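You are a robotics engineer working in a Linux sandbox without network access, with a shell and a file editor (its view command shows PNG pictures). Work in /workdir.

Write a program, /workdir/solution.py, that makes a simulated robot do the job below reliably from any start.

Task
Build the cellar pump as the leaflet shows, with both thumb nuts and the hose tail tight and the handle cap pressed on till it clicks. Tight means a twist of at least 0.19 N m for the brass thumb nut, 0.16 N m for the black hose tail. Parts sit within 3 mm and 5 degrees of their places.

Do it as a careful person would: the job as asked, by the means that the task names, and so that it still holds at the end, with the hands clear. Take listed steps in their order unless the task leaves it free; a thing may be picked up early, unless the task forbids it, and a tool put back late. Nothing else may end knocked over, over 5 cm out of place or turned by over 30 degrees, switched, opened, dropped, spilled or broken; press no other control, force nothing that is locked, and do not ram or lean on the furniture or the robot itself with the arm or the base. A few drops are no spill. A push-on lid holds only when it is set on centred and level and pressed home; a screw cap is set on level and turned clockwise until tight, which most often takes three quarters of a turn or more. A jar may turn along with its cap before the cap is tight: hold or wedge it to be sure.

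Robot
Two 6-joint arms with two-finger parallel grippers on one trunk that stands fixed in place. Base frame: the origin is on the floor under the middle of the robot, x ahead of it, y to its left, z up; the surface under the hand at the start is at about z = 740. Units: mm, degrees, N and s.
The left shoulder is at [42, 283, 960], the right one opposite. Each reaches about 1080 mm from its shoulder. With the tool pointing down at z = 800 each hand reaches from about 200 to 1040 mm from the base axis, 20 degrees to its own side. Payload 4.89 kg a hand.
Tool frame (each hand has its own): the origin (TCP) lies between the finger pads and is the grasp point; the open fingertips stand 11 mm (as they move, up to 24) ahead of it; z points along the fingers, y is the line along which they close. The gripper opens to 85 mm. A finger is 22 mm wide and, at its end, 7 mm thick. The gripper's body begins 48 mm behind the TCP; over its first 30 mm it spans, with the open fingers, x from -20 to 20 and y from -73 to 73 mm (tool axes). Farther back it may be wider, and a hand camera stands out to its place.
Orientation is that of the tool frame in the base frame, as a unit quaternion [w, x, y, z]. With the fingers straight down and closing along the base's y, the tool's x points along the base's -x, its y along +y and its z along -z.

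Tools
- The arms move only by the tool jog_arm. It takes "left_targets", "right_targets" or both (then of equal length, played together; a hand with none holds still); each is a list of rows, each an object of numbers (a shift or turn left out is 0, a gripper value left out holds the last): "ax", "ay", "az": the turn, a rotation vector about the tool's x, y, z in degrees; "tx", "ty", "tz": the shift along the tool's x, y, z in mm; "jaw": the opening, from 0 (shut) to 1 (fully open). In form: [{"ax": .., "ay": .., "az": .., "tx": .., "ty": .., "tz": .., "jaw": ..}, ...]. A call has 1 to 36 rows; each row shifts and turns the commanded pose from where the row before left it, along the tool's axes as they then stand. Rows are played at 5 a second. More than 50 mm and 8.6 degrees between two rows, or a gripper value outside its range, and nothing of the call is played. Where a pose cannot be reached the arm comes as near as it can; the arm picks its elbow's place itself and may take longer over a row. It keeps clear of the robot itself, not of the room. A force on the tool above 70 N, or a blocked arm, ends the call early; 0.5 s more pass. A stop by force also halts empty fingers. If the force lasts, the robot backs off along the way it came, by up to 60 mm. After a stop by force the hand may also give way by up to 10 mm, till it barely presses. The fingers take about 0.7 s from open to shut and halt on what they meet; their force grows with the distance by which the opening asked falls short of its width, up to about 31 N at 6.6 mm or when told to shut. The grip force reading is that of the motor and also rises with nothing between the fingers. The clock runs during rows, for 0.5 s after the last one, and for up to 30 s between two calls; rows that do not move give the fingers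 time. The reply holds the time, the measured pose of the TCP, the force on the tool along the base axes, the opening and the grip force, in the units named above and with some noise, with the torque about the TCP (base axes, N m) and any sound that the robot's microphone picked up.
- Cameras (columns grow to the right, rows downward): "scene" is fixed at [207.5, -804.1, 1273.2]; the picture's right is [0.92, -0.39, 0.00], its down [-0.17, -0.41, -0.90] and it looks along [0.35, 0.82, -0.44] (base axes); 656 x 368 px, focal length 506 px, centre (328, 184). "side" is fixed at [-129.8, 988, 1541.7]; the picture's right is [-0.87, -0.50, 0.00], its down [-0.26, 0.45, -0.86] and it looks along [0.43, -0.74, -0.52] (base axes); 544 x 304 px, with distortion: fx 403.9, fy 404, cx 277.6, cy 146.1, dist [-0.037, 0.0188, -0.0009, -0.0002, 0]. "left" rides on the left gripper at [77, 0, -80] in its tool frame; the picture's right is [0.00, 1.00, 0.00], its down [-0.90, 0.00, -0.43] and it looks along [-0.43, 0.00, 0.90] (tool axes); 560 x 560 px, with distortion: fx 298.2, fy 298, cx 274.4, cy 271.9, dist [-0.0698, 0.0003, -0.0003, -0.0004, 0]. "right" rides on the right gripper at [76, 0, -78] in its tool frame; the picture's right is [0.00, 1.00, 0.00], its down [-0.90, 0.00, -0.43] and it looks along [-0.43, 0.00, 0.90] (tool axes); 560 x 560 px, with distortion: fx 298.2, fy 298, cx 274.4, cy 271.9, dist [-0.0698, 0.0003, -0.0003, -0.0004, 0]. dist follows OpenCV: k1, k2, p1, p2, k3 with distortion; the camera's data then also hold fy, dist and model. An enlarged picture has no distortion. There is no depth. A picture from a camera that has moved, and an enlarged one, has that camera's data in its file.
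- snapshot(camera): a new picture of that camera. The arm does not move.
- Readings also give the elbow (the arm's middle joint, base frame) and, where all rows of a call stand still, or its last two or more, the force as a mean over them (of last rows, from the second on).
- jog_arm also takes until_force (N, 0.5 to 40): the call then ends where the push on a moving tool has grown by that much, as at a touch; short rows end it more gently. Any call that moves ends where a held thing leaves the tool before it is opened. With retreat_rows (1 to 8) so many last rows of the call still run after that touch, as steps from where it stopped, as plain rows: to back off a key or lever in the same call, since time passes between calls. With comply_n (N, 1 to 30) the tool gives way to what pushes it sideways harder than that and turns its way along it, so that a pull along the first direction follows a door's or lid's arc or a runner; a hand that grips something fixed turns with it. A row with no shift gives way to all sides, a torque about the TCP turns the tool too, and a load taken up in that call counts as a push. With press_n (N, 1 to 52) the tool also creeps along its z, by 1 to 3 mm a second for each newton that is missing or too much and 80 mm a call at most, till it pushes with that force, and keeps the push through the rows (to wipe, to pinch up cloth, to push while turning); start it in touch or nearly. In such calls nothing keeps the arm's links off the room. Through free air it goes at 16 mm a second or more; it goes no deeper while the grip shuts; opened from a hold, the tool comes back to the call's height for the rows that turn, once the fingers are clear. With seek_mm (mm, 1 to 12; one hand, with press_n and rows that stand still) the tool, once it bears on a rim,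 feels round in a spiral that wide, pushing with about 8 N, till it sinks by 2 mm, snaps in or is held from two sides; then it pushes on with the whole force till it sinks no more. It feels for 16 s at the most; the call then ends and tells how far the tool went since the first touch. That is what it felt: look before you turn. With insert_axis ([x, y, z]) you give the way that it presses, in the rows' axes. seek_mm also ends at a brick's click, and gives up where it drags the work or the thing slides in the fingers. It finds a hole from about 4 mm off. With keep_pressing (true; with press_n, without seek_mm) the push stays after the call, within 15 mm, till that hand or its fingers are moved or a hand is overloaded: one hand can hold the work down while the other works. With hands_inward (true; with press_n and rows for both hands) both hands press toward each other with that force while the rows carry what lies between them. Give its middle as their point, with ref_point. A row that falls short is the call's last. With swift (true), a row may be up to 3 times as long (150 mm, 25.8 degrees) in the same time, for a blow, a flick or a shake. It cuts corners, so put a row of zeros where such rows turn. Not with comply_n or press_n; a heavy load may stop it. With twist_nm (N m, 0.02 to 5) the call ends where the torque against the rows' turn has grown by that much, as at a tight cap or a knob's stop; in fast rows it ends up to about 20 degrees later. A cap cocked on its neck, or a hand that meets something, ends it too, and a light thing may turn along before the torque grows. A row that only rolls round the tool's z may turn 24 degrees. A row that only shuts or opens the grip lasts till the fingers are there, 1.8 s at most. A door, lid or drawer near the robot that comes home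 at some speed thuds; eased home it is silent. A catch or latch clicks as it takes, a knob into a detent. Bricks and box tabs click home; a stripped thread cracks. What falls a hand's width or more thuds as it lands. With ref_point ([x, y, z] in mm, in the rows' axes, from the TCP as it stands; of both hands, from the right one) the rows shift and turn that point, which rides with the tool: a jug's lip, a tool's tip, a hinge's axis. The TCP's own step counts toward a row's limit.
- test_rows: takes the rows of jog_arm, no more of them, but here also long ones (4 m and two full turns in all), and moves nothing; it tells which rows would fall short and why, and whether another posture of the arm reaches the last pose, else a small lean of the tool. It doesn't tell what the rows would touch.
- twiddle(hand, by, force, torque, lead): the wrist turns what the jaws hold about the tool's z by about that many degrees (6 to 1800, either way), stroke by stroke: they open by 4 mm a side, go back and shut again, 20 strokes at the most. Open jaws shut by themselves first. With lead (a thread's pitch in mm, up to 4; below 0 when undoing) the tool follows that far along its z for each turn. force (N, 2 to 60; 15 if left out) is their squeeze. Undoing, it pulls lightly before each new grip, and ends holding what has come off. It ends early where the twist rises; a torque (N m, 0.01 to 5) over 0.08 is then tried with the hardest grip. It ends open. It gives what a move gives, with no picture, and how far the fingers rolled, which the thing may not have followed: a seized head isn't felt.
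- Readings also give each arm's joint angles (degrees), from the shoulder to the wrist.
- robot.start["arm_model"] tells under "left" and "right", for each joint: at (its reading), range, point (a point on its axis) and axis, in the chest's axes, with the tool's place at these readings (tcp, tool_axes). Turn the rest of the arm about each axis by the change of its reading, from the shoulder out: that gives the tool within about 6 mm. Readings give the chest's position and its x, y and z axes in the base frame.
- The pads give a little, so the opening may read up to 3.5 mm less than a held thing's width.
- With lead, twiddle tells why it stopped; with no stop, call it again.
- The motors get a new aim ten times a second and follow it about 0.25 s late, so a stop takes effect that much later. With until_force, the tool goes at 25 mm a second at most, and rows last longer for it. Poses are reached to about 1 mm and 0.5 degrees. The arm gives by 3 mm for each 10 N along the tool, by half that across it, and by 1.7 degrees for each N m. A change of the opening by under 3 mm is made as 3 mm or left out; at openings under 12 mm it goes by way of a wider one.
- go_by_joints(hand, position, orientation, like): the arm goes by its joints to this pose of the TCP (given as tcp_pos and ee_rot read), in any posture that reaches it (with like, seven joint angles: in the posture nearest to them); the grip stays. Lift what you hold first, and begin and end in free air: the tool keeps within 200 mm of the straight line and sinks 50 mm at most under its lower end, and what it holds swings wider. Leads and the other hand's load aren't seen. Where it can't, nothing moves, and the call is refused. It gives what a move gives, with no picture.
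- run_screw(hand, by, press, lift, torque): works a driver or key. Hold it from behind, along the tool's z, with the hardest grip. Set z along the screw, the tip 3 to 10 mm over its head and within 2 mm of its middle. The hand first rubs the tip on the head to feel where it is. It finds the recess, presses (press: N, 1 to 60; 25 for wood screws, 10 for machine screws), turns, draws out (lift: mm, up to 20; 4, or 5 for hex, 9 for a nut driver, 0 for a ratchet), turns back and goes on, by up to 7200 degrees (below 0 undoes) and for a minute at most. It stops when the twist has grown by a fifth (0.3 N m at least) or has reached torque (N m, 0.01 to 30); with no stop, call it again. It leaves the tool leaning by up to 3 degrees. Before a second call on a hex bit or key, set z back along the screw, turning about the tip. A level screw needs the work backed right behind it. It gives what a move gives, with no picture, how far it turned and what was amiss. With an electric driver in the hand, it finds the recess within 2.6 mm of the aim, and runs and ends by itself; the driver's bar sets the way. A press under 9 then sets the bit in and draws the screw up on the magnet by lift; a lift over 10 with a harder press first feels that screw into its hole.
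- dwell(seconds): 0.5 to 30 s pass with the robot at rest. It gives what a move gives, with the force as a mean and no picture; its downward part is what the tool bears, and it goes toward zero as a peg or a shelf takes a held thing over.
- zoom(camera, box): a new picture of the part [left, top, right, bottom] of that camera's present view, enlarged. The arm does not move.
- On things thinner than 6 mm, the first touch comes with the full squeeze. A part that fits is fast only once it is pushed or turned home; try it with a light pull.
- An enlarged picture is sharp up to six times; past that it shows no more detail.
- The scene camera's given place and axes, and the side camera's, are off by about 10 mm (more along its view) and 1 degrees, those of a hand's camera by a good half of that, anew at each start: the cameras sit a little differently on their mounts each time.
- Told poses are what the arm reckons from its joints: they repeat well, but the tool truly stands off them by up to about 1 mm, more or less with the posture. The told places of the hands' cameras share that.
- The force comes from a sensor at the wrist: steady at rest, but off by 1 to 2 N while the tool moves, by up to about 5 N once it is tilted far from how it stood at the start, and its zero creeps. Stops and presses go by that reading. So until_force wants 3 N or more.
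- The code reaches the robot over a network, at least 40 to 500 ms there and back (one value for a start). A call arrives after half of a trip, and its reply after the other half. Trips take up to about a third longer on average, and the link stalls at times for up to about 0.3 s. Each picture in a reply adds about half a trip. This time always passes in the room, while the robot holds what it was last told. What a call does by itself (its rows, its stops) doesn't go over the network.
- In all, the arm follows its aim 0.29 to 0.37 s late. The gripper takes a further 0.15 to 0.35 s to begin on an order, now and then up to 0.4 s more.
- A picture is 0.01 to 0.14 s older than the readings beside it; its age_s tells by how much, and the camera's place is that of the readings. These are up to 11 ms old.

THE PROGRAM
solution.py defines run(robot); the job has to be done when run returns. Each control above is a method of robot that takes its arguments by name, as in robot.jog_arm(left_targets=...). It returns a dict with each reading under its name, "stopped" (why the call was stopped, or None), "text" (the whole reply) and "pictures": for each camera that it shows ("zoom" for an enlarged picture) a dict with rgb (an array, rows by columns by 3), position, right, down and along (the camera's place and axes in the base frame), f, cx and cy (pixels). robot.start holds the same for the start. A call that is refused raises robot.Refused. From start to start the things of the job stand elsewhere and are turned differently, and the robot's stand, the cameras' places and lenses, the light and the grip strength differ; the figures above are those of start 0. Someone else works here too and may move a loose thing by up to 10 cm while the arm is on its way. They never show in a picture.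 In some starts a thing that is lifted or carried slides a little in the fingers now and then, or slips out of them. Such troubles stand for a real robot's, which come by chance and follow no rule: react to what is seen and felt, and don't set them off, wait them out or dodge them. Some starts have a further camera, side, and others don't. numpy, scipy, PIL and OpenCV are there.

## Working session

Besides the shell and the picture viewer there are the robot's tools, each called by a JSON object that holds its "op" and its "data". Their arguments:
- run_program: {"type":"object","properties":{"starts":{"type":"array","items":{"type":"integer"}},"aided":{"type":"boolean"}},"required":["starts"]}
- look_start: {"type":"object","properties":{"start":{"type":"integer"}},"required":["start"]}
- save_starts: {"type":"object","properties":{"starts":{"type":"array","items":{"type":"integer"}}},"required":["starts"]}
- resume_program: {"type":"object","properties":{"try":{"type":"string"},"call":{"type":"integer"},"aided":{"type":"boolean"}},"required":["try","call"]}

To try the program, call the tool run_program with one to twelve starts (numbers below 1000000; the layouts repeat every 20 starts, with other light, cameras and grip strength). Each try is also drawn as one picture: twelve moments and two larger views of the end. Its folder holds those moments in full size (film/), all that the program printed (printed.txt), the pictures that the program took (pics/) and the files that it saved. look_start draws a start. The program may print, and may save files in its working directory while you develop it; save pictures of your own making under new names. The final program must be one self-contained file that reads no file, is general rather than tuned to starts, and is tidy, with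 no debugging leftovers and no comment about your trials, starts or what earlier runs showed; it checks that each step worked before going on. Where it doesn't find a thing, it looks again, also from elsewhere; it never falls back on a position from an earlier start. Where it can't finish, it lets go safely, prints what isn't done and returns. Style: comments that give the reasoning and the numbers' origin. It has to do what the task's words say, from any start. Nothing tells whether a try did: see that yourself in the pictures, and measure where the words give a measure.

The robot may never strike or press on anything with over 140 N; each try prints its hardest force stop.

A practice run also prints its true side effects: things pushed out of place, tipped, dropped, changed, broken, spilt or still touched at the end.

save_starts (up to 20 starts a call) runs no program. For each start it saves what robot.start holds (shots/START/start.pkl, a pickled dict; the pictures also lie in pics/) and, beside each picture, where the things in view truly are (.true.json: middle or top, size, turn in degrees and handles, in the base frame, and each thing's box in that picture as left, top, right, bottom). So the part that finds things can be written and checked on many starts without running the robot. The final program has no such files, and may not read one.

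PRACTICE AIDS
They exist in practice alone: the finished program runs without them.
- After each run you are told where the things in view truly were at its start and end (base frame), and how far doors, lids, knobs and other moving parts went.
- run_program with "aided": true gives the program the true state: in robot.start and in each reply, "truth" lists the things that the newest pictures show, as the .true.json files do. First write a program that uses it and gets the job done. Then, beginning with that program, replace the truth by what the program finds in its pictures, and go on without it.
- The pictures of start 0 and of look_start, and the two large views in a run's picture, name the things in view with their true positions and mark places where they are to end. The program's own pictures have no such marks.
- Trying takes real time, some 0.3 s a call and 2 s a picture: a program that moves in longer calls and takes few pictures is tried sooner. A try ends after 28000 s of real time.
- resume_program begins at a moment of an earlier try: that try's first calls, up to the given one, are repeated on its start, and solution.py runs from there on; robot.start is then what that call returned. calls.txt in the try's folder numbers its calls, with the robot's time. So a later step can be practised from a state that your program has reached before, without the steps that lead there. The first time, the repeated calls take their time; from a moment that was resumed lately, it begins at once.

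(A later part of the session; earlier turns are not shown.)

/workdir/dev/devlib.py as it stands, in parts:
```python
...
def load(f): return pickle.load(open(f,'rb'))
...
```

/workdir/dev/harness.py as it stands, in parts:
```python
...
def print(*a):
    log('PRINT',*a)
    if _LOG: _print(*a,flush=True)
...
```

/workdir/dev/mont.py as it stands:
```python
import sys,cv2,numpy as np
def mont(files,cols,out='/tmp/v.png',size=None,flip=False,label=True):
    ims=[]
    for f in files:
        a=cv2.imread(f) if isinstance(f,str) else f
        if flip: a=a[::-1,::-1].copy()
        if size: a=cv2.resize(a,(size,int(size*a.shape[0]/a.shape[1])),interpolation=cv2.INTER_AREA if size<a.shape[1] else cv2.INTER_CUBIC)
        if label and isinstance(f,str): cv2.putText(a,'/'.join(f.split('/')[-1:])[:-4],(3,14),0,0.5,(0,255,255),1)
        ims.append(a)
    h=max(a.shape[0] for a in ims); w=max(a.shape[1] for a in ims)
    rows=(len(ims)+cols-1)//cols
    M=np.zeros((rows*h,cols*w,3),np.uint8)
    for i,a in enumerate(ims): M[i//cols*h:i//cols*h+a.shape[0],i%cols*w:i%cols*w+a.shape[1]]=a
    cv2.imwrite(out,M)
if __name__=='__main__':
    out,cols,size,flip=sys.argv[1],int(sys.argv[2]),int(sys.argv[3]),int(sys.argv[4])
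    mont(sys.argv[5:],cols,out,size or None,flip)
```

```bash
cd /workdir/dev; cat p5_bench.py; cat harness.py; cat build.py
```

```text
# ------------------------------------------------------------------ the leaflet's steps

# A model in the right place has half of its edges or more borne out, one in a wrong place a quarter.
SURE, LIKELY, FAINT = 0.5, 0.33, 0.2


class Piece:
    """One step of the leaflet: a part, where it belongs, how it is held for that, and where it is."""

    def __init__(self, part, seat, entry, tip, width, bears=0.0, guide=None, spins=range(0, 360, 15),
                 size=None, twist=None, pitch=None, wrench=None):
        self.part, self.name = part, part.name
        self.seat = shift(*seat)  # its place in the foot's frame
        self.entry = entry  # how far above that it first meets the pump
        self.bears = bears  # and how far above that it stops sliding on
        self.tip, self.width = tip, width  # the fingertips' height on it, and its width there
        self.size = size or width  # its width there when the fingers do not squeeze it
        self.guide = guide  # the piece that guides it, if that is not the foot
        self.spins = spins  # the ways round in which the fingers may take it
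        self.twist, self.pitch = twist, pitch  # if it is screwed on: N m that make it tight, mm a turn
        self.wrench = wrench or (tip, self.size)  # where the fingers take it to turn it
        self.play = bears + 5 if twist else 0.0  # how far above its seat it may be let go
        self.rest = None  # its pose while no hand has it; None while that is not known
        self.mark = 0.0  # how well the pictures bore that out when it was found
        self.hand = self.grasp = None  # the hand that has it, and its pose in that tool's frame
        self.span = None  # the fingers' opening when they had shut on it
        self.carried = False  # whether a hand has had it
        self.last_seen = None  # where it was let go or went missing
        self.misses = []  # where a hand went for it in vain
        self.fitted = self.done = False  # whether it is on the pump, and its step finished

    @property
    def pose(self):
        return self.hand.tool @ self.grasp if self.hand else self.rest

    @property
    def shape(self):
        return SQUEEZED_SEAL if self.part is SEAL and self.hand and self.hand.gap < 50 else self.part

    def points(self):
        return place(self.pose, self.shape.skin)

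    def opened(self, width):
        """The opening with which the fingers come round it for a grip this wide: 8 mm to spare on each side."""
        return round(min(85, width + self.size - self.width + 16))

    def release(self):
        self.last_seen = place(self.pose, self.part.middle)
        self.rest, self.hand = self.pose, None

    def lose(self):
        self.release()
        self.rest, self.fitted = None, False


def leaflet():
    """Steps 2 to 11; the foot of step 1 stands ready. Each seat is the top of what carries it.
    The first nut comes up twice: it is tightened after the second."""
    strainer = Piece(STRAINER, (0, 0, 10), 25, 5, 58)
    casing = Piece(CASING, (0, 0, 30), 48, 5, 72, spins=(48, 132, 228, 312))
    shaft = Piece(SHAFT, (0, 0, 14), 20, 46, 6)
    impeller = Piece(IMPELLER, (0, 0, 34), 46, 24, 19.8, guide=shaft)
    seal = Piece(SEAL, (0, 0, 49), 31, -0.5, SEAL_SQUEEZE, 5.0, casing, size=59)
    motor = Piece(MOTOR, (0, 0, 57), 23, 54, 55.8)
    nuts = [Piece(NUT, (x, 0, 63), 15, 5, 25.6, 5.9, twist=0.19, pitch=1.0) for x in (-STUD, STUD)]
    poppet = Piece(POPPET, (0, -OUTLET, 62), 12, 17.5, 9.8, guide=casing)
    tail = Piece(TAIL, (0, -OUTLET, 60), 31, 36, 20.5, 7.5, casing, twist=0.16, pitch=2.5, wrench=(9, 39))
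    cap = Piece(CAP, (0, 0, 137), 9, 18, 8, 1.0, motor, spins=(0, 180))
    return [strainer, casing, shaft, impeller, seal, motor, *nuts, nuts[0], poppet, tail, cap]


# ------------------------------------------------------------------ moving about the bench


class Bench:
    """Knows where everything is, and moves the hands clear of it."""

    def __init__(self, robot):
        self.robot = robot
        self.hands = [Hand(robot, 'right'), Hand(robot, 'left')]
        self.steps = leaflet()
        self.pieces = list(dict.fromkeys(self.steps))
        self.foot = None

    def other(self, hand):
        return self.hands[hand is self.hands[0]]

    def held(self, hand):
        return next((piece for piece in self.pieces if piece.hand is hand), None)

    def clicked(self):
        return any(hand.clicked for hand in self.hands)

    def standing(self, skip=()):
        """The pieces that have been found and are in no hand."""
        return [piece for piece in self.pieces
                if piece.rest is not None and not piece.hand and piece not in skip]

    def loose(self):
        return [piece for piece in self.pieces if not piece.fitted and not piece.hand]

    def ceiling(self):
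        """The height that is clear of the loose parts, wherever someone may have moved them."""
        return self.foot[2, 3] + 14 + max([SHAFT_BLOCK.high] + [piece.part.height for piece in self.loose()])

    def room(self, points, skip=(), most=30.0):
        """The least distance from these points to anything on the bench."""
        local = place(inv(self.foot), points)
        least = min(most, distance(BENCH, local).min())
        low = local[:, 2] < 30 + most
        if low.any():
            least = min(least, distance(FIXTURES, local[low]).min())
        for part, T in [(FOOT, self.foot)] + [(piece.part, piece.rest) for piece in self.standing(skip)]:
            near = norm(points - place(T, part.middle), axis=1) < part.radius + least
            if near.any():
                least = min(least, distance(part.solids, place(inv(T), points[near])).min())
        return float(least)

    def way(self, hand, goal, gap=None):
        """The stops of the lowest way to the goal that crosses the bench above the ceiling and
        keeps 18 mm from everything, or as much as its ends do. None if there is none."""
        piece, start = self.held(hand), hand.tool
        points = gripper_skin(round(hand.gap))
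        if piece:
            points = np.vstack([points, place(piece.grasp, piece.shape.skin)])
        elif gap:
            points = np.vstack([points[::2], gripper_skin(round(gap))[::2]])
        ends = [(T[:3, 3], self.room(place(T, points))) for T in (start, goal)]
        ceiling = self.ceiling() - 3

        def free(T):
            at, swept = T[:3, 3], place(T, points)
            if swept[:, 2].min() < ceiling and min(norm((at - end)[:2]) for end, _ in ends) > 15:
                return False
            return self.room(swept, most=19) >= min(18, *(room - 2 + 0.5 * norm((at - end)[:2]) for end, room in ends))

        low, top = sorted((start[2, 3], goal[2, 3]))
        for height in (low, *np.arange(low + 20, top, 30), *(top + np.arange(0, 240, 30))):
            stops = [hand.eased(shift(z=height - T[2, 3]) @ T) for T in (start, goal) if height > T[2, 3] + 1] + [goal]
            at, joints = start, hand.joints
            for stop in stops:
                line = hand.line(at, joints, stop)
                if line is None:
                    break
                a, b, joints = line
                count = 1 + int(norm((b - a)[:3]) / 15 + norm((b - a)[3:]) / 10)
                if not all(free(tool_at(*a + (b - a) * u)) for u in np.arange(1, count + 1) / count):
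                    break
                at = stop
            else:
                return stops
        return None

    def move(self, hand, goal, gap=None):
        """Takes a hand to a pose, by way of its parking place if need be, opening it to `gap`."""
        stops = self.way(hand, goal, gap)
        if stops is None and self.way(hand, self.parking(hand)):
            self.move(hand, self.parking(hand))
            stops = self.way(hand, goal, gap)
        if stops is None:
            raise Trouble(f'there is no free way for the {hand.side} hand')
        hand.go(*stops, speed=0.6 if self.held(hand) else 1.0, gap=gap)

    def parking(self, hand):
        return tool_at(500, 0.5 * self.foot[1, 3] + hand.sign * 500, self.foot[2, 3] + 280)

    def park(self, hand):
        if norm(hand.tool - self.parking(hand)) > 10:
            self.move(hand, self.parking(hand))

    def travel(self, hand, goal, gap=None):
        """Takes one hand to a pose, with the other out of its way."""
        self.park(self.other(hand))
        self.move(hand, goal, gap)

    # ---- measuring

    def screens(self, skip=()):
        """Everything but the foot that may hide a thing, as (solids, pose)."""
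        return ([(piece.shape.solids, piece.pose) for piece in self.pieces
                 if piece.pose is not None and piece not in skip]
                + [(fingers(round(hand.gap)), hand.tool) for hand in self.hands]
                + [(FIXTURES[1:], self.foot)])

    def others(self, piece):
        """The foot, the shaft's block and all other pieces that stand on the bench, as solids."""
        return ([Placed(FOOT.solids + [SHAFT_BLOCK] * (piece.part is not SHAFT), self.foot)]
                + [Placed(other.part.solids, other.rest) for other in self.standing([piece])])

    def measure(self, piece, at, views, reach, trust):
        """Fits a piece near a pose. Gives how well the best view bears it out, and its pose."""
        screens = self.screens([piece]) + [(FOOT.solids, self.foot)]
        shape, axes = (piece.shape, piece.hand.tool[:3, :3]) if trust is PINCHED else (piece.part, np.eye(3))
        T, support = fit(shape.solids, at, views, reach, trust, screens, axes)
        log('    measure', piece.name, (inv(self.foot) @ T)[:3, 3], rotvec(inv(self.foot) @ swing(UP, T[:3, 2]) @ self.foot)[:2], wrap(heading(T[:3, 0]) - heading(self.foot[:3, 0])), np.array(support))
        return max(support), piece.part.alike(T, at)

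    def measure_held(self, piece, views, offset=np.eye(4)):
        """Finds how the piece sits in the fingers now: it may have slid or swung between the pads.
        `offset` takes this arm's poses to those of the views."""
        tool = offset @ piece.hand.tool
        before = tool @ piece.grasp
        support, T = self.measure(piece, before, views, 2.0, PINCHED)
        if support < SURE or piece.part.apart(T, before)[0] > 2:
            pads = place(tool, UP * (tip_depth(piece.hand.gap) - 10))
            slides = [shift(z=-down) @ about(pads, turn(*tool[:3, 1] * tilt))
                      for down in (-4, 0, 4, 8, 13) for tilt in (0, -8, 8, -18, 18)]
            better, other = best_of(self.measure(piece, slide @ before, views, 2.5, PINCHED) for slide in slides)
            if better > support + 0.1:
                support, T = self.measure(piece, other, views, 1.5, PINCHED)
        log('  held', piece.name, support, (inv(before) @ T)[:3, 3], rotvec(inv(before) @ T))
        if support < LIKELY:
            raise Trouble(f'the {piece.name} is not seen in the fingers')
        piece.grasp = inv(tool) @ T

    def seated(self, piece, T, higher=0.0):
        """Whether a pose is on the seat, or up to so many mm over it. The task allows 3 mm and
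        5 degrees; half a mm and a degree of that are kept for the error of the pictures."""
        seat = self.foot @ piece.seat
        off, turned = piece.part.apart(T, shift(z=np.clip(T[2, 3] - seat[2, 3], 0, higher)) @ seat)
        return off < 2.5 and turned < 4

    def sits(self, piece, views, least):
        """The pose of a piece if the views show it on its seat, or on its thread, and bear that
        out well enough; else None. It is also sought higher up, where it may have stuck."""
        seat = piece.part.alike(self.foot @ piece.seat, piece.pose)
        fits = [self.measure(piece, shift(z=higher) @ seat, views, 2.0, GUIDED)
                for higher in np.arange(0, max(8, piece.play + 1), 3.5)]
        # Long straight edges fit at any height, so a pose off the seat has to fit clearly better.
        _, support, T = best_of((support + 0.1 * self.seated(piece, T, piece.play), support, T) for support, T in fits)
        log('  sits', piece.name, support, (inv(seat) @ T)[:3, 3], rotvec(inv(seat) @ T))
        return T if support > least and self.seated(piece, T, piece.play) else None

    def calibrate(self, hand):
        """Finds how the camera truly sits on the hand, from the foot seen in six postures."""
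        seen, middle = [], UP * 25
        for away, lean_x, lean_y, yaw in ((330, 0, 0, 0), (260, 0, -28, 0), (260, -28 * hand.sign, 0, 0),
                                          (230, 0, 0, -75), (230, 0, 0, 75), (230, 0, 0, 0)):
            goal = hand.camera_over(place(self.foot, middle), away, lean_x, lean_y, yaw)
            if hand.reach(goal) is None:
                continue
            self.travel(hand, goal)
            view = hand.look(place(self.foot, FOOT.skin), 20)
            own = [(fingers(round(hand.gap)), hand.tool)]
            _, T = Sketch(view, hand).slide(FOOT, self.foot, 20)
            T, _ = fit(FOOT.solids, T, [view], 5.0, (8.0, 2.0), own)
            T, (support,) = fit(FOOT.solids, T, [view], 1.5, (8.0, 2.0), own)
            log('calibrate', hand.side, T[:3, 3], rotvec(T), support)
            if support > LIKELY:
                seen.append((view.told, inv(view.camera) @ T))
        if len(seen) < 4:
            raise Trouble('the foot was not seen well enough')

        def unpack(x):
            return shift(*x[:3]) @ turn(*x[3:6]), shift(*x[6:9]) @ self.foot @ turn(*x[9:])

        def misfit(x, felt):
            # The arm's own errors are about 0.3 mm and 0.1 degrees, the mount's 5 mm and 0.5.
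            correction, foot = unpack(x)
            poses = [told @ correction @ relative for told, relative in seen]
            return np.concatenate([np.r_[(place(T, middle) - place(foot, middle)) / 0.3,
                                         rotvec(T @ inv(foot)) / 0.1] for T in poses]
                                  + [x[:3] / 5, x[3:6] / 0.5, (foot[2, 3] - np.array(felt)) / 0.05])

        def solve(*felt):
            best = least_squares(misfit, np.zeros(12), loss='soft_l1', f_scale=2.0, args=(felt,))
            hand.correction, foot = unpack(best.x)
            self.foot = shift(*foot[:3, 3]) @ turn(z=heading(foot[:3, 0]))
            log('  correction', best.x[:6], 'foot', foot[:3, 3], rotvec(foot), 'cost', best.cost)

        # The pictures leave the height open by 2 mm; a light touch on the foot's bush settles it.
        solve()
        touch = tool_at(*place(self.foot, UP * ON_BUSH), yaw=heading(self.foot[:3, 0]))
        self.move(hand, shift(z=70) @ touch)
        hand.jaws(0, shift(z=10) @ touch)
        if not hand.feel(4, (shift(z=-7) @ touch, 0.8)):
            raise Trouble('the foot was not felt where it was seen')
        log('  touch', hand.tool[:3, 3], hand.force)
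        solve(hand.tool[2, 3] - ON_BUSH)
        hand.go(shift(z=90) @ touch)

    def pump(self, skip=()):
        """The pump as built so far, in the foot's frame."""
        return FOOT.solids + [Placed(piece.part.solids, inv(self.foot) @ piece.rest)
                              for piece in self.standing(skip) if piece.fitted]

    def watch(self, hand, points):
        """Brings the other hand to where its camera sees these points from the side, as near to
        square to this hand's view as the pump and the fingers allow. Gives the hands that see."""
        helper, middle = self.other(hand), points.mean(0)
        own, bones = heading(hand.eye() - middle), hand.bones(hand.joints)
        solids = [Placed(self.pump(), self.foot), Placed(fingers(round(hand.gap)), hand.tool)]
        choices = []
        for side in helper.sign * np.arange(50, 151, 20):
            lean = 30 * unit(np.cross(UP, turn(z=side)[:3, 0]))
            goal = helper.camera_over(middle, 330, *lean[:2], side - 180, 30)
            joints = helper.reach(goal)
            if joints is not None and norm(helper.bones(joints)[:, None] - bones, axis=2).min() > 150:
                shown = 1 - hidden(solids, points, helper.eye(goal)).mean()
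                choices.append((shown * (0.3 + abs(np.sin(np.radians(side - own)))), goal))
        for _, goal in best_first(choices):
            stops = self.way(helper, goal, 85)
            if stops:
                helper.go(*stops, gap=85)
                return [hand, helper]
        return [hand]

    def survey(self, hands, piece):
        """Pictures of the pump and of a piece at it. An arm's reckoning is off by up to a millimetre,
        so each camera is then shifted till it has the pump where it is known to stand. Gives the
        views and the shift of the first."""
        corners = place(self.foot, [(x, y, z) for x in (-80, 80) for y in (-45, 45) for z in (0, 40)])
        screens = self.screens([other for other in self.pieces if other.fitted and other is not piece])
        views, shifts = [], []
        for hand in hands:
            view = hand.look(np.vstack([piece.points(), corners]), 3)
            # The nest lets the foot turn by two degrees.
            T, (support,) = fit(self.pump([piece]), self.foot, [view], 2.5, (1.5, (0.05, 0.05, 1.5)), screens)
            log('    survey', hand.side, (inv(self.foot) @ T)[:3, 3], rotvec(inv(self.foot) @ T), support)
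            shifts.append(self.foot @ inv(T) if support > LIKELY else np.eye(4))
            view.camera = shifts[-1] @ view.camera
            views.append(view)
        return views, shifts[0]

    def check(self, piece, hands, least):
        """Whether a piece that no hand holds is seen on its seat; if in doubt, it looks from the side too."""
        for _ in range(2):
            T = self.sits(piece, self.survey(hands, piece)[0], least)
            if T is not None:
                piece.rest, piece.fitted = T, True
                return True
            if len(hands) < 2:
                hands = self.watch(hands[0], place(piece.rest, piece.part.few))
        return False


# ==== DEV HARNESS (not part of the final program)
import pickle as _pk, os as _os, time as _time
np.set_printoptions(precision=2, suppress=True, linewidth=170)
def _pack(r):
    r=dict(r); r['pictures']={k:{**p,'rgb':cv2.imencode('.png',np.ascontiguousarray(p['rgb']),[cv2.IMWRITE_PNG_COMPRESSION,1])[1]} for k,p in r.get('pictures',{}).items()}; return r
def _unpack(r):
    r=dict(r); r['pictures']={k:{**p,'rgb':cv2.imdecode(p['rgb'],1)} for k,p in r.get('pictures',{}).items()}; return r
def _tape(path,most=10**9):
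    out=[]
    with open(path,'rb') as f:
        while len(out)<most:
            try: out.append(_pk.load(f))
            except EOFError: break
    return out
class _End(BaseException): pass
class _Rec:
    def __init__(s, robot, replay=None, upto=0, state=None):
        s.robot=robot; s.n=0; s.t=0; s.upto=upto; s.tape=_tape(replay) if replay and upto else None; s.state=state
        s.Refused=robot.Refused if robot else type('Refused',(Exception,),{})
        s.start=_unpack(_tape(replay,1)[0][2]) if replay else robot.start
        s.f=open('tape.pkl','wb') if robot else None; s.last=s.start; s.log('start',{},s.start)
        if state:
            s.n=state['n']
            for _ in range(s.n): s.log('skip',{},{})
    def log(s,name,kw,r):
        if s.f: _pk.dump((name,kw,_pack(r)),s.f); s.f.flush()
    def __getattr__(s,name):
        def call(**kw):
            s.n+=1
            if s.tape and s.n<=s.upto:
                if s.n>=len(s.tape): raise _End('end of tape')
                n2,kw2,r=s.tape[s.n]; r=_unpack(r); kw=kw2
                if n2!=name: raise _End(f'replay diverged at {s.n}: {name} vs {n2}')
                if 'refused' in r: raise s.Refused(r['refused'])
            elif s.robot is None: raise _End('end of replay')
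            else:
                try: r=getattr(s.robot,name)(**kw)
                except s.Refused as e:
                    s.log(name,kw,{'refused':str(e)}); log(name,'REFUSED',e); raise
            if name=='zoom' and s.f and _JOB:
                with open('states.pkl','ab') as f: _pk.dump(_state(_JOB),f)
            s.log(name,kw,r); s.last=r; s.t=r.get('t',s.t)
            extra=[l for l in r['text'].split('\n') if not l.startswith(('t:','left','right','chest','taken','truth')) and 'of its own' not in l and 'changed by as much as was asked' not in l]
            if extra: log('       ~',name,' | '.join(extra)[:400])
            return r
        return call
_R=None
_print=print
_LOG=None
def log(*a):
    global _LOG
    if _R and _R.tape and _R.robot and _R.n<_R.upto: return
    if _R and _R.robot and not _LOG: _LOG=open('log.txt','w')
    _print(f'#{_R.n} {_R.t:.0f}s' if _R else '',*[round(float(x),2) if isinstance(x,(float,np.floating)) else x for x in a],flush=True,file=_LOG)
def print(*a):
    log('PRINT',*a)
    if _LOG: _print(*a,flush=True)
def _plain(o): return {k:v for k,v in vars(o).items() if k in KEEP}
KEEP=('tool','aim','joints','gap','squeeze','force','torque','correction','clicked','strength','grasp','rest','span','carried','last_seen','misses','mark','laid_out_n','fitted','done','foot')
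def _state(job,label=None): return dict(n=_R.n,label=label,job=_plain(job),hands=[_plain(h) for h in job.hands],pieces=[(_plain(p),job.hands.index(p.hand) if p.hand else None) for p in job.pieces])
_JOB=None; _init=Bench.__init__
def _init2(s,robot):
    global _JOB; _init(s,robot); _JOB=s
Bench.__init__=_init2
def checkpoint(job,label):
    st=_state(job,label)
    if _R.robot: _pk.dump(st,open(f'ck_{label}.pkl','wb'))
    log('#### checkpoint',label,'cpu',_time.process_time(),'real',round(_time.time()-_T0))
def restore(job):
    st=_R.state
    if not st: return None
    vars(job).update(st['job'])
    for p,(d,k) in zip(job.pieces,st['pieces']): vars(p).update(d); p.hand=None if k is None else job.hands[k]
    for h,d in zip(job.hands,st['hands']): vars(h).update(d)
    return st['label']
_run=run; _T0=_time.time()
def run(robot):
    global _R
    _R=_Rec(robot,REPLAY,UPTO,_pk.load(open(STATE,'rb')) if STATE else None); t0=_time.process_time()
    try: _run(_R)
    finally: print('sim',round(_R.t),'cpu',round(_time.process_time()-t0),'calls',_R.n)
"""build.py : dev solution.py with the harness; build.py resume RUN LABEL : from a checkpoint; build.py replay RUN UPTO [CKRUN LABEL]; build.py final : the clean program"""
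import sys,glob,re,os,pickle
def source(extra=True):
    fs=['/workdir/dev/head.py']+sorted(glob.glob('/workdir/dev/p[0-9]*.py'))+(sorted(glob.glob('/workdir/dev/y_*.py')) if extra else [])
    return '\n\n\n'.join(open(f).read().strip('\n') for f in fs)+'\n'
def rundir(r): return sorted(glob.glob(f'/workdir/runs/{r}*'),key=len)[0]
def dev(a):
    tape=state=None; upto=0
    if a: tape=rundir(a[1])+'/tape.pkl'
    if a and a[0]=='resume': state=rundir(a[1])+f'/ck_{a[2]}.pkl'
    if a and a[0]=='replay':
        upto=int(a[2])
        if len(a)>3: state=rundir(a[3])+f'/ck_{a[4]}.pkl'
    if state and a[0]=='resume': print('resume at',os.path.basename(rundir(a[1])),'call',pickle.load(open(state,'rb'))['n'])
    return source()+f'\nREPLAY,UPTO,STATE={tape!r},{upto},{state!r}\n'+open('/workdir/dev/harness.py').read()
if __name__=='__main__':
    a=sys.argv[1:]
    if a==['final']:
        s=source(False); s=re.sub(r'^ *(log|checkpoint)\(.*\n','',s,flags=re.M)
    else: s=dev(a)
    compile(s,'solution.py','exec'); open('/workdir/solution.py','w').write(s); print(len(s.split('\n')),'lines')
```

```bash
cd /workdir; ls runs | tail -30; cat dev/lg.sh dev/tq.sh; dev/lg.sh 035_start111 2>/dev/null | grep -n -i -E "holding|probe|spun|let up|run down" | tail -120
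```

```text
028_start56
028_start59
028_start70
028_start76
028_start77
028_start79
029_start50
030_start100
030_start101
030_start102
030_start103
030_start104
030_start105
030_start106
030_start107
030_start108
030_start109
030_start110
030_start111
031_start111
031_start112
031_start113
031_start114
032_start111
033_start111
034_start111
035_start111
035_start112
035_start113
035_start70
#!/bin/bash
# lg.sh RUN [from [to]] [m] : the log without the many fits of the searches
awk -v a=${2:-0} -v b=${3:-99999} -v m=${4:-0} '{n=substr($1,2)+0} n<a||n>b{next} /   foot \[/{next} /    measure/{k++; buf=buf $0 "\n"; last=$0; next} /  find /{k=0;buf=""} {if(k>0){ if(k<=4||m) printf "%s",buf; else print last " (+" k-1 ")"}; k=0; buf=""; print}' $(ls -d /workdir/runs/$1* | awk "{print length, \$0}" | sort -n | head -1 | cut -d" " -f2)/log.txt | sed 's/np.float64//g; s/  */ /g' | cut -c1-220
#!/bin/bash
# twist readings of a run's screwing steps
for r in "$@"; do echo == $r; grep -E "spun|probe|stroke|closed 2[56]|checkpoint (6|7|8|10)" /workdir/runs/$r/log.txt | awk '/checkpoint 6/{p=1} p' | sed -E 's/\[[^]]*\]//g; s/^#[0-9]+ //' | awk '{ if ($2=="probe") printf "%s ",$4; else if ($2=="spun") {if ($3>0.05) printf "S%s ",$3; else printf "."} else if ($2=="stroke") printf "k%.0f ",$5; else if ($2=="closed") printf "grip %s ",$4; else print "|",$1}'; done
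255:#226 573s probe 36 0.13 [-1.9 -0.6 0.5]
256:#227 574s probe 38 0.1 [-1.6 -1.1 0.7]
257:#228 575s probe 42 0.09 [-3.7 0.1 1. ]
258:#229 576s probe 46 0.04 [-1.7 -0.6 1.8]
259:#230 584s spun [ 561. -111.9 843.1] [2.8 0. 1.7] 0.02 25.7
260:#232 588s probe 4 0.14 [-1.6 -2.2 0.6]
261:#233 589s probe 6 0.15 [-1.2 -1. 0.4]
262:#234 590s probe 8 0.11 [-1.3 -1.4 0.4]
263:#235 591s probe 12 0.09 [-1.3 -1.8 0.5]
264:#236 592s probe 16 0.03 [-2.3 2. 1. ]
265:#237 593s probe 20 -0.01 [-1.6 -1.1 0.5]
266:#238 594s probe 24 0.14 [-1.7 -0.5 0.3]
267:#239 596s probe 26 0.22 [-1.4 -2.1 0.4]
268:#240 596s probe 28 0.23 [-1.7 -1. 0.4]
269:#241 598s probe 30 0.19 [-2. -0.5 0.7]
270:#242 598s probe 32 0.17 [-1.8 -0.6 0.9]
271:#243 600s probe 34 0.14 [0.7 1.5 1.1]
272:#244 601s probe 36 0.14 [2.4 1.2 1.7]
273:#245 602s probe 38 0.11 [2. 2.2 2.1]
274:#246 603s probe 42 0.09 [2.8 0.1 0.5]
275:#247 604s probe 46 0.03 [1.8 2. 1.9]
276:#248 612s spun [ 561.4 -111.9 843.1] [4.5 0.6 1. ] 0.03 25.7
277:#250 617s probe 4 0.17 [-1. -1.8 0.1]
278:#251 618s probe 6 0.11 [-1.3 -2. 0.5]
279:#252 619s probe 10 0.09 [-1.6 0.4 0.3]
280:#253 620s probe 14 0.08 [-1.8 -1. 1. ]
281:#254 621s probe 18 0.02 [-1.7 -0.8 0.8]
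282:#255 622s probe 22 0.08 [-1.7 -0.6 0.4]
283:#256 623s probe 26 0.2 [-2. -0.7 1.1]
284:#257 624s probe 28 0.2 [-1.5 -1.8 1.1]
285:#258 625s probe 30 0.16 [ 2. -0.8 0.3]
286:#259 626s probe 32 0.17 [2. 1.5 0.4]
287:#260 627s probe 34 0.15 [2. 1.8 0.1]
288:#261 628s probe 36 0.14 [2.4 0.8 1. ]
289:#262 629s probe 38 0.11 [2.1 2.1 1.6]
290:#263 630s probe 42 0.07 [3.7 1. 0.6]
291:#264 630s probe 46 0.06 [3.7 0.3 0.8]
292:#265 639s spun [ 561.4 -112.4 843. ] [ 2.6 -0.2 1.2] 0.03 25.7
293:#267 644s probe 4 0.15 [-1. 0.2 1.9]
294:#268 645s probe 6 0.15 [-1.1 -2. 2.4]
295:#269 646s probe 8 0.12 [-1.1 -1.1 2. ]
296:#270 647s probe 12 0.09 [-1.2 -0.4 1.9]
297:#271 648s probe 16 0.07 [-0.9 0. 2.4]
298:#272 649s probe 20 0.0 [1.4 1.6 1.4]
299:#273 650s probe 24 0.16 [2.4 2.9 0.7]
300:#274 651s probe 26 0.2 [3.3 3.1 0.6]
301:#275 652s probe 28 0.22 [2.7 2.3 0.7]
302:#276 653s probe 30 0.18 [3.2 1.3 0.7]
303:#277 654s probe 32 0.17 [2.8 2.4 0. ]
304:#278 655s probe 34 0.17 [3.6 1.1 0.2]
305:#279 656s probe 36 0.12 [2.1 1.9 0.7]
306:#280 657s probe 40 0.02 [4.1 1. 0.7]
307:#281 658s probe 44 0.08 [3.5 0.7 0.7]
308:#282 659s probe 48 0.04 [2.8 0.3 0.2]
309:#283 667s spun [ 561.3 -112.8 842.9] [ 2.7 -0.1 1.7] 0.03 25.7
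310:#285 671s probe 4 0.16 [-1.8 -1. 0.2]
311:#286 672s probe 6 0.11 [-3.1 0.6 1.2]
312:#287 673s probe 10 0.08 [1. 0.8 0.3]
313:#288 674s probe 14 0.06 [-1.4 0.8 1.9]
314:#289 675s probe 18 0.03 [1.2 2. 1.6]
315:#290 676s probe 22 0.09 [2. 2.5 1.4]
316:#291 677s probe 26 0.21 [2.3 1.9 1.9]
317:#292 678s probe 28 0.2 [1.8 2.7 0.3]
318:#293 679s probe 30 0.21 [2.8 1.8 0.2]
319:#294 680s probe 32 0.19 [2. 2.5 0.2]
320:#295 682s probe 34 0.15 [3.3 0.6 0.7]
321:#296 682s probe 36 0.15 [2.7 1. 0.3]
322:#297 683s probe 38 0.15 [2.5 2.7 0.2]
323:#298 684s probe 40 0.13 [2.6 0.8 0.4]
324:#299 685s probe 42 0.1 [3.3 1. 0.2]
325:#300 686s probe 46 0.06 [3.1 0.5 0.1]
326:#301 695s spun [ 561.1 -113. 842.9] [ 2.1 -0.5 1.5] 0.06 25.7
327:#303 699s probe 4 0.15 [-0.7 -1.2 -0.1]
328:#304 700s probe 6 0.12 [-2.2 -0.4 0.3]
329:#305 701s probe 10 0.09 [-2.3 -1. 0.3]
330:#306 702s probe 14 0.08 [-2. -2.3 1.5]
331:#307 703s probe 18 0.02 [-2. -1. 0.8]
332:#308 704s probe 22 0.08 [-2.7 1.5 1.6]
333:#309 705s probe 26 0.24 [ 0.5 -1. 1.5]
334:#310 706s probe 28 0.21 [1.9 0.6 1.8]
335:#311 708s let up [561.7 2.3 950.1] [ 0.1 -0.1 -1.4]
349:#325 739s holding [ 0.07 -0.32 -1.42] [-10.5 -12.5 40.3] [-0.22 0.1 -0.09]
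350:#326 746s spun [561.9 19.4 846.9] [3.3 0.6 1.8] 0.03 25.7
351:#327 754s spun [561.2 18.9 846.3] [2.6 1. 0.9] 0.04 25.7
352:#328 763s spun [561. 18.8 846.5] [ 1.2 -0.3 1.8] 0.01 25.1
353:#329 773s spun [561.4 19.3 846.4] [-0.5 0.3 0.8] -0.03 25.1
354:#331 777s probe 4 0.15 [1.3 1. 0.8]
355:#332 778s probe 6 0.13 [1. 3. 0.8]
356:#333 779s probe 8 0.11 [1.4 1.8 2.1]
357:#334 780s probe 12 0.1 [2.1 2. 0.8]
358:#335 781s probe 16 -0.02 [1.3 3.4 0.9]
359:#336 782s probe 20 0.13 [2.8 1.7 0.8]
360:#337 783s probe 22 0.17 [1.2 4. 1.1]
361:#338 784s probe 24 0.19 [3.4 1.2 0.8]
362:#339 785s probe 26 0.19 [1.7 3.7 1.2]
363:#340 786s probe 28 0.18 [3.3 1.6 0.9]
364:#341 787s probe 30 0.19 [2.5 1. 0.7]
365:#342 788s probe 32 0.18 [2.7 1.2 0.6]
366:#343 789s probe 34 0.17 [3.3 1.1 0.8]
367:#344 790s probe 36 0.1 [2. 2.8 0.7]
368:#345 791s probe 40 0.13 [2.9 0.7 0.4]
369:#346 792s probe 42 0.08 [-0.5 -0.1 0.8]
370:#347 793s probe 46 0.02 [-1.8 -0.3 1.4]
371:#348 801s spun [561. 19.1 846.2] [-2.2 1.1 1.6] 0.01 25.1
372:#350 805s probe 4 0.15 [1.9 1.8 2.3]
373:#351 806s probe 6 0.14 [2. 2.9 2.4]
374:#352 807s probe 8 0.09 [0.8 3.9 2.6]
375:#353 808s probe 12 0.07 [2.2 3.3 0.8]
376:#354 809s probe 16 0.0 [5. 3.7 0.9]
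377:#355 810s probe 20 0.09 [3.2 1. 0.8]
378:#356 811s probe 24 0.27 [3.1 1.9 0.9]
379:#357 812s probe 26 0.27 [3.2 1.8 0.5]
380:#358 814s let up [560.2 -93.1 952.3] [-1. 0.7 2. ]
438:#409 925s spun [493.8 -45.4 849.3] [0.6 0.1 0.5] 0.02 39.2
439:#410 933s spun [493.3 -45.4 847.3] [-0.7 3.4 0.5] 0.06 40.0
440:#411 942s spun [493.6 -45.5 846. ] [0.7 0.2 0.4] 0.03 38.9
441:#412 946s spun [493.9 -45.5 845.3] [0.5 0.2 0.4] 0.03 40.0
448:#413 946s run down 10 sunk 6.37 left 0.93
455:#425 981s probe 4 0.22 [ 0.7 -0.1 0.5]
456:#426 983s probe 6 0.23 [ 1. -0.9 -2.1]
```

```bash
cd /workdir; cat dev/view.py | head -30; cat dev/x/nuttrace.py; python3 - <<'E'
import pickle,glob,numpy as np
np.set_printoptions(precision=2,suppress=True,linewidth=170)
def tape(p):
    out=[]
    with open(p,'rb') as f:
        while True:
            try: out.append(pickle.load(f))
            except EOFError: return out
for r in sorted(glob.glob('runs/035*')):
    t=tape(r+'/tape.pkl')
    print(r)
    for i,(n,kw,rep) in enumerate(t):
        if kw.get('keep_pressing'):
            side='left' if 'left_targets' in kw else 'right'
            print(' ',side,'axis',np.array(kw['insert_axis']))
            for j in (i-2,i-1,i,i+1,i+3):
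                q=t[j][2]
                if side+'_ft_force' in q: print('    ',j,t[j][0],q['t'],np.array(q[side+'_tcp_pos']),np.array(q[side+'_ee_rot']),np.array(q[side+'_ft_force']),np.array(q[side+'_ft_torque']))
E
```

```text
"""view.py RUN first last [cols] : montage of the pictures that a run took"""
import sys,glob,cv2,numpy as np,os
from mont import mont
ims=[]
for f in sorted(glob.glob(f'/workdir/runs/{sys.argv[1]}/pics/*_zoom.png')):
    n=int(os.path.basename(f)[:3])
    if int(sys.argv[2])<=n<=int(sys.argv[3]):
        a=(255*(cv2.imread(f)/255.)**0.75).astype(np.uint8); cv2.putText(a,str(n),(8,50),0,1.8,(0,0,255),4); ims.append(a)
mont(ims,int(sys.argv[4]) if len(sys.argv)>4 else 6,size=230)
from devlib import *
for run in sys.argv[1:]:
    t=tape(run)
    lg=open(glob.glob(f'/workdir/runs/{run}*/log.txt')[0]).read().split('\n')
    cks=[(int(l.split()[0][1:]),l.split()[4]) for l in lg if '#### checkpoint' in l]
    n6=[n for n,k in cks if k in('6','8')]; n7=[n for n,k in cks if k=='7'][0]
    print('==',run)
    for which,(a,b) in enumerate(((n6[0],n7),(n7,n6[1]))):
        out=[];prev=None
        for l in lg:
            w=l.split()
            if len(w)>3 and w[2] in('spun','probe') and a<int(w[0][1:])<=b:
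                n=int(w[0][1:]); r=t[n][2]
                side='left' if 'left_targets' in t[n][1] else 'right'
                nuts=[x for x in things(r) if 'nut' in x['name']]
                x=min(nuts,key=lambda x:norm(np.array(x['centre'])-r[side+'_tcp_pos']))
                tq=float(w[4]) if w[2]=='probe' else float(w[-2])
                d=0 if prev is None else (prev-x['yaw']+5)%360-5; prev=x['yaw']
                out.append((('S' if w[2]=='spun' else '')+f'{tq*100:.0f}'+(f'[{d:.0f}]' if d else ''),tq,w[2]))
        k=next((i for i,o in enumerate(out) if o[1]>0.05),0)
        print('  ',' '.join(o[0] for o in out[max(0,k-1):]),'z',x['centre'][2])
    prev=None
    for n,(name,kw,r) in enumerate(t):
        if 'truth' in r:
            f=[(x['centre'][:2],x['yaw']) for x in things(r) if 'foot' in x['name']]
            if f and (prev is None or norm(np.array(f[0][0])-prev)>0.9): print('    foot',n,f[0],'keep' if kw.get('keep_pressing') else '',end=';'); prev=np.array(f[0][0])
    print()
runs/035_start111
  left axis [ 0.45 -0.    0.89]
     207 jog_arm 515.3 [560.6  17.4 962.3] [ 0.27  0.65  0.65 -0.27] [ 0.4 -0.1 -1.1] [-0.21 -0.02 -0.06]
     208 jog_arm 519.8 [560.9 -23.  922.1] [ 0.27  0.65  0.65 -0.27] [ 0.5 -0.1 -0.2] [-0.18 -0.03 -0.05]
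     209 jog_arm 521.8 [561.8 -23.1 921.7] [ 0.28  0.65  0.65 -0.27] [-7.2 15.2 37.9] [-0.2   0.22 -0.08]
     210 jog_arm 530.2 [561.9 -24.3 922. ] [ 0.28  0.65  0.65 -0.27] [-4.1 12.3 39.7] [-0.28  0.17 -0.12]
     212 jog_arm 548.2 [561.5 -25.1 921.7] [ 0.28  0.65  0.65 -0.27] [-4.8 11.2 39.2] [-0.41  0.19 -0.21]
  right axis [0.45 0.   0.89]
     323 jog_arm 732.0 [ 560.5 -105.9  961.3] [ 0.27 -0.65  0.66  0.27] [-1.4 -0.4  2.2] [-0.16 -0.15 -0.17]
     324 jog_arm 736.6 [560.3 -66.2 921.3] [ 0.27 -0.65  0.66  0.27] [-1.3  0.   3.3] [-0.25 -0.13 -0.15]
     325 jog_arm 738.6 [560.6 -66.3 921. ] [ 0.28 -0.65  0.65  0.27] [-10.5 -12.5  40.3] [-0.22  0.1  -0.09]
     326 jog_arm 746.2 [560.7 -66.  921. ] [ 0.28 -0.65  0.65  0.27] [-10.  -11.5  40.3] [-0.19  0.08 -0.17]
     328 jog_arm 763.4 [560.7 -65.2 920.9] [-0.28  0.65 -0.65 -0.27] [-6.4 -8.6 39.2] [-0.06  0.05 -0.18]
runs/035_start112
  left axis [ 0.45 -0.    0.89]
     227 jog_arm 568.8 [708.2  15.8 963.3] [ 0.27  0.65  0.65 -0.27] [-1.   0.9 -1.4] [-0.26 -0.17  0.15]
     228 jog_arm 573.6 [709.7 -23.1 922.1] [ 0.27  0.66  0.65 -0.27] [-0.8  0.4 -0.2] [-0.18 -0.15  0.14]
     229 jog_arm 575.5 [711.3 -23.2 921.7] [ 0.28  0.65  0.65 -0.27] [-5.3 15.4 38.7] [-0.2   0.04  0.09]
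     230 jog_arm 583.7 [710.7 -23.8 921.6] [ 0.28  0.66  0.65 -0.27] [-7.  14.5 39. ] [-0.23  0.07 -0.08]
     232 jog_arm 589.0 [710.6 -24.1 921.5] [ 0.28  0.66  0.65 -0.27] [-6.2 13.5 38.8] [-0.25  0.07  0.  ]
  right axis [0.45 0.   0.89]
     282 jog_arm 671.3 [ 711.3 -107.1  963.5] [ 0.27 -0.65  0.66  0.27] [ 1.2 -3.8  2.6] [0.11 0.15 0.1 ]
     283 jog_arm 676.2 [710.1 -67.5 921.3] [ 0.27 -0.65  0.66  0.27] [ 1.5 -2.8  4.9] [-0.09  0.18  0.14]
     284 jog_arm 678.1 [710.9 -67.2 921.2] [ 0.28 -0.65  0.65  0.27] [ -7.3 -16.9  40.6] [-0.22  0.45  0.21]
     285 jog_arm 686.7 [711.1 -66.7 921.2] [ 0.28 -0.65  0.65  0.27] [ -6.5 -15.3  39.7] [-0.12  0.4   0.15]
     287 jog_arm 690.4 [711.4 -66.3 920.9] [ 0.28 -0.65  0.65  0.27] [ -5.8 -14.1  38.7] [-0.07  0.38  0.25]
runs/035_start113
  left axis [ 0.45 -0.    0.89]
     209 jog_arm 587.3 [661.8  66.6 962.7] [ 0.27  0.65  0.65 -0.27] [ 2.3 -0.8 -0.9] [-0.03  0.28 -0.3 ]
     210 jog_arm 592.3 [661.3  26.5 921.7] [ 0.27  0.65  0.65 -0.27] [ 2.9 -1.5  0.3] [ 0.05  0.31 -0.33]
     211 jog_arm 594.5 [661.8  26.5 921.4] [ 0.28  0.65  0.65 -0.27] [-4.9 15.1 38.3] [ 0.1   0.58 -0.41]
     212 jog_arm 602.8 [662.4  25.8 921.3] [ 0.28  0.65  0.65 -0.27] [-3.1 11.8 38.1] [ 0.08  0.49 -0.36]
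     214 jog_arm 615.9 [661.8  24.3 921.5] [ 0.28  0.65  0.65 -0.27] [-3.9  9.5 40. ] [-0.07  0.51 -0.44]
  right axis [0.45 0.   0.89]
     234 jog_arm 654.8 [661.1 -56.3 961.1] [ 0.27 -0.65  0.66  0.27] [ 0.  -0.2  0.6] [-0.07  0.01  0.  ]
     235 jog_arm 659.7 [660.4 -16.  921.5] [ 0.27 -0.65  0.66  0.27] [-0.1  0.   1.7] [-0.09 -0.01  0.  ]
     236 jog_arm 662.0 [660.6 -16.1 921.2] [ 0.28 -0.65  0.65  0.27] [ -7.2 -15.   39.7] [-0.11  0.18  0.05]
     237 jog_arm 670.2 [660.8 -15.5 921.2] [ 0.28 -0.65  0.65  0.27] [ -6.4 -12.9  39.2] [-0.07  0.15  0.18]
     239 jog_arm 680.6 [660.8 -42.3 950.6] [ 0.27 -0.65  0.66  0.27] [-1.   0.   0.2] [-0.05 -0.07 -0.11]
runs/035_start70
  left axis [ 0.45 -0.    0.89]
     215 jog_arm 554.2 [610.3  66.3 961.8] [ 0.27  0.65  0.65 -0.27] [ 0.1 -0.3 -2.3] [-0.22 -0.04  0.03]
     216 jog_arm 558.9 [611.   27.1 921.7] [ 0.27  0.65  0.65 -0.27] [ 0.3 -0.4 -1.7] [-0.17 -0.04  0.03]
     217 jog_arm 561.1 [611.7  26.4 921.3] [ 0.28  0.65  0.65 -0.27] [-3.2 13.6 38.2] [-0.22  0.07 -0.04]
     218 jog_arm 569.1 [612.5  25.9 921.4] [ 0.28  0.65  0.65 -0.27] [-5.4 13.2 38.8] [-0.27  0.08 -0.02]
     220 jog_arm 583.2 [612.2  24.6 921.7] [ 0.28  0.65  0.65 -0.27] [-4.7 10.3 38.8] [-0.36  0.08 -0.02]
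  right axis [0.45 0.   0.89]
     274 jog_arm 669.4 [610.4 -56.9 962.5] [ 0.27 -0.65  0.66  0.27] [2.9 2.2 2.4] [-0.51  0.26  0.32]
     275 jog_arm 674.1 [610.3 -16.2 922.1] [ 0.27 -0.65  0.65  0.27] [3.1 3.5 2.9] [-0.49  0.26  0.34]
     276 jog_arm 676.1 [611.  -15.4 921.7] [-0.28  0.65 -0.65 -0.27] [ -4.7 -10.6  40.3] [-0.48  0.45  0.41]
     277 jog_arm 684.5 [611.5 -13.5 921.6] [-0.28  0.65 -0.65 -0.27] [-1.8 -5.3 41.6] [-0.26  0.4   0.4 ]
     279 jog_arm 696.3 [611.6 -13.2 921.6] [-0.28  0.65 -0.65 -0.27] [-1.4 -4.6 41.3] [-0.22  0.37  0.36]
```

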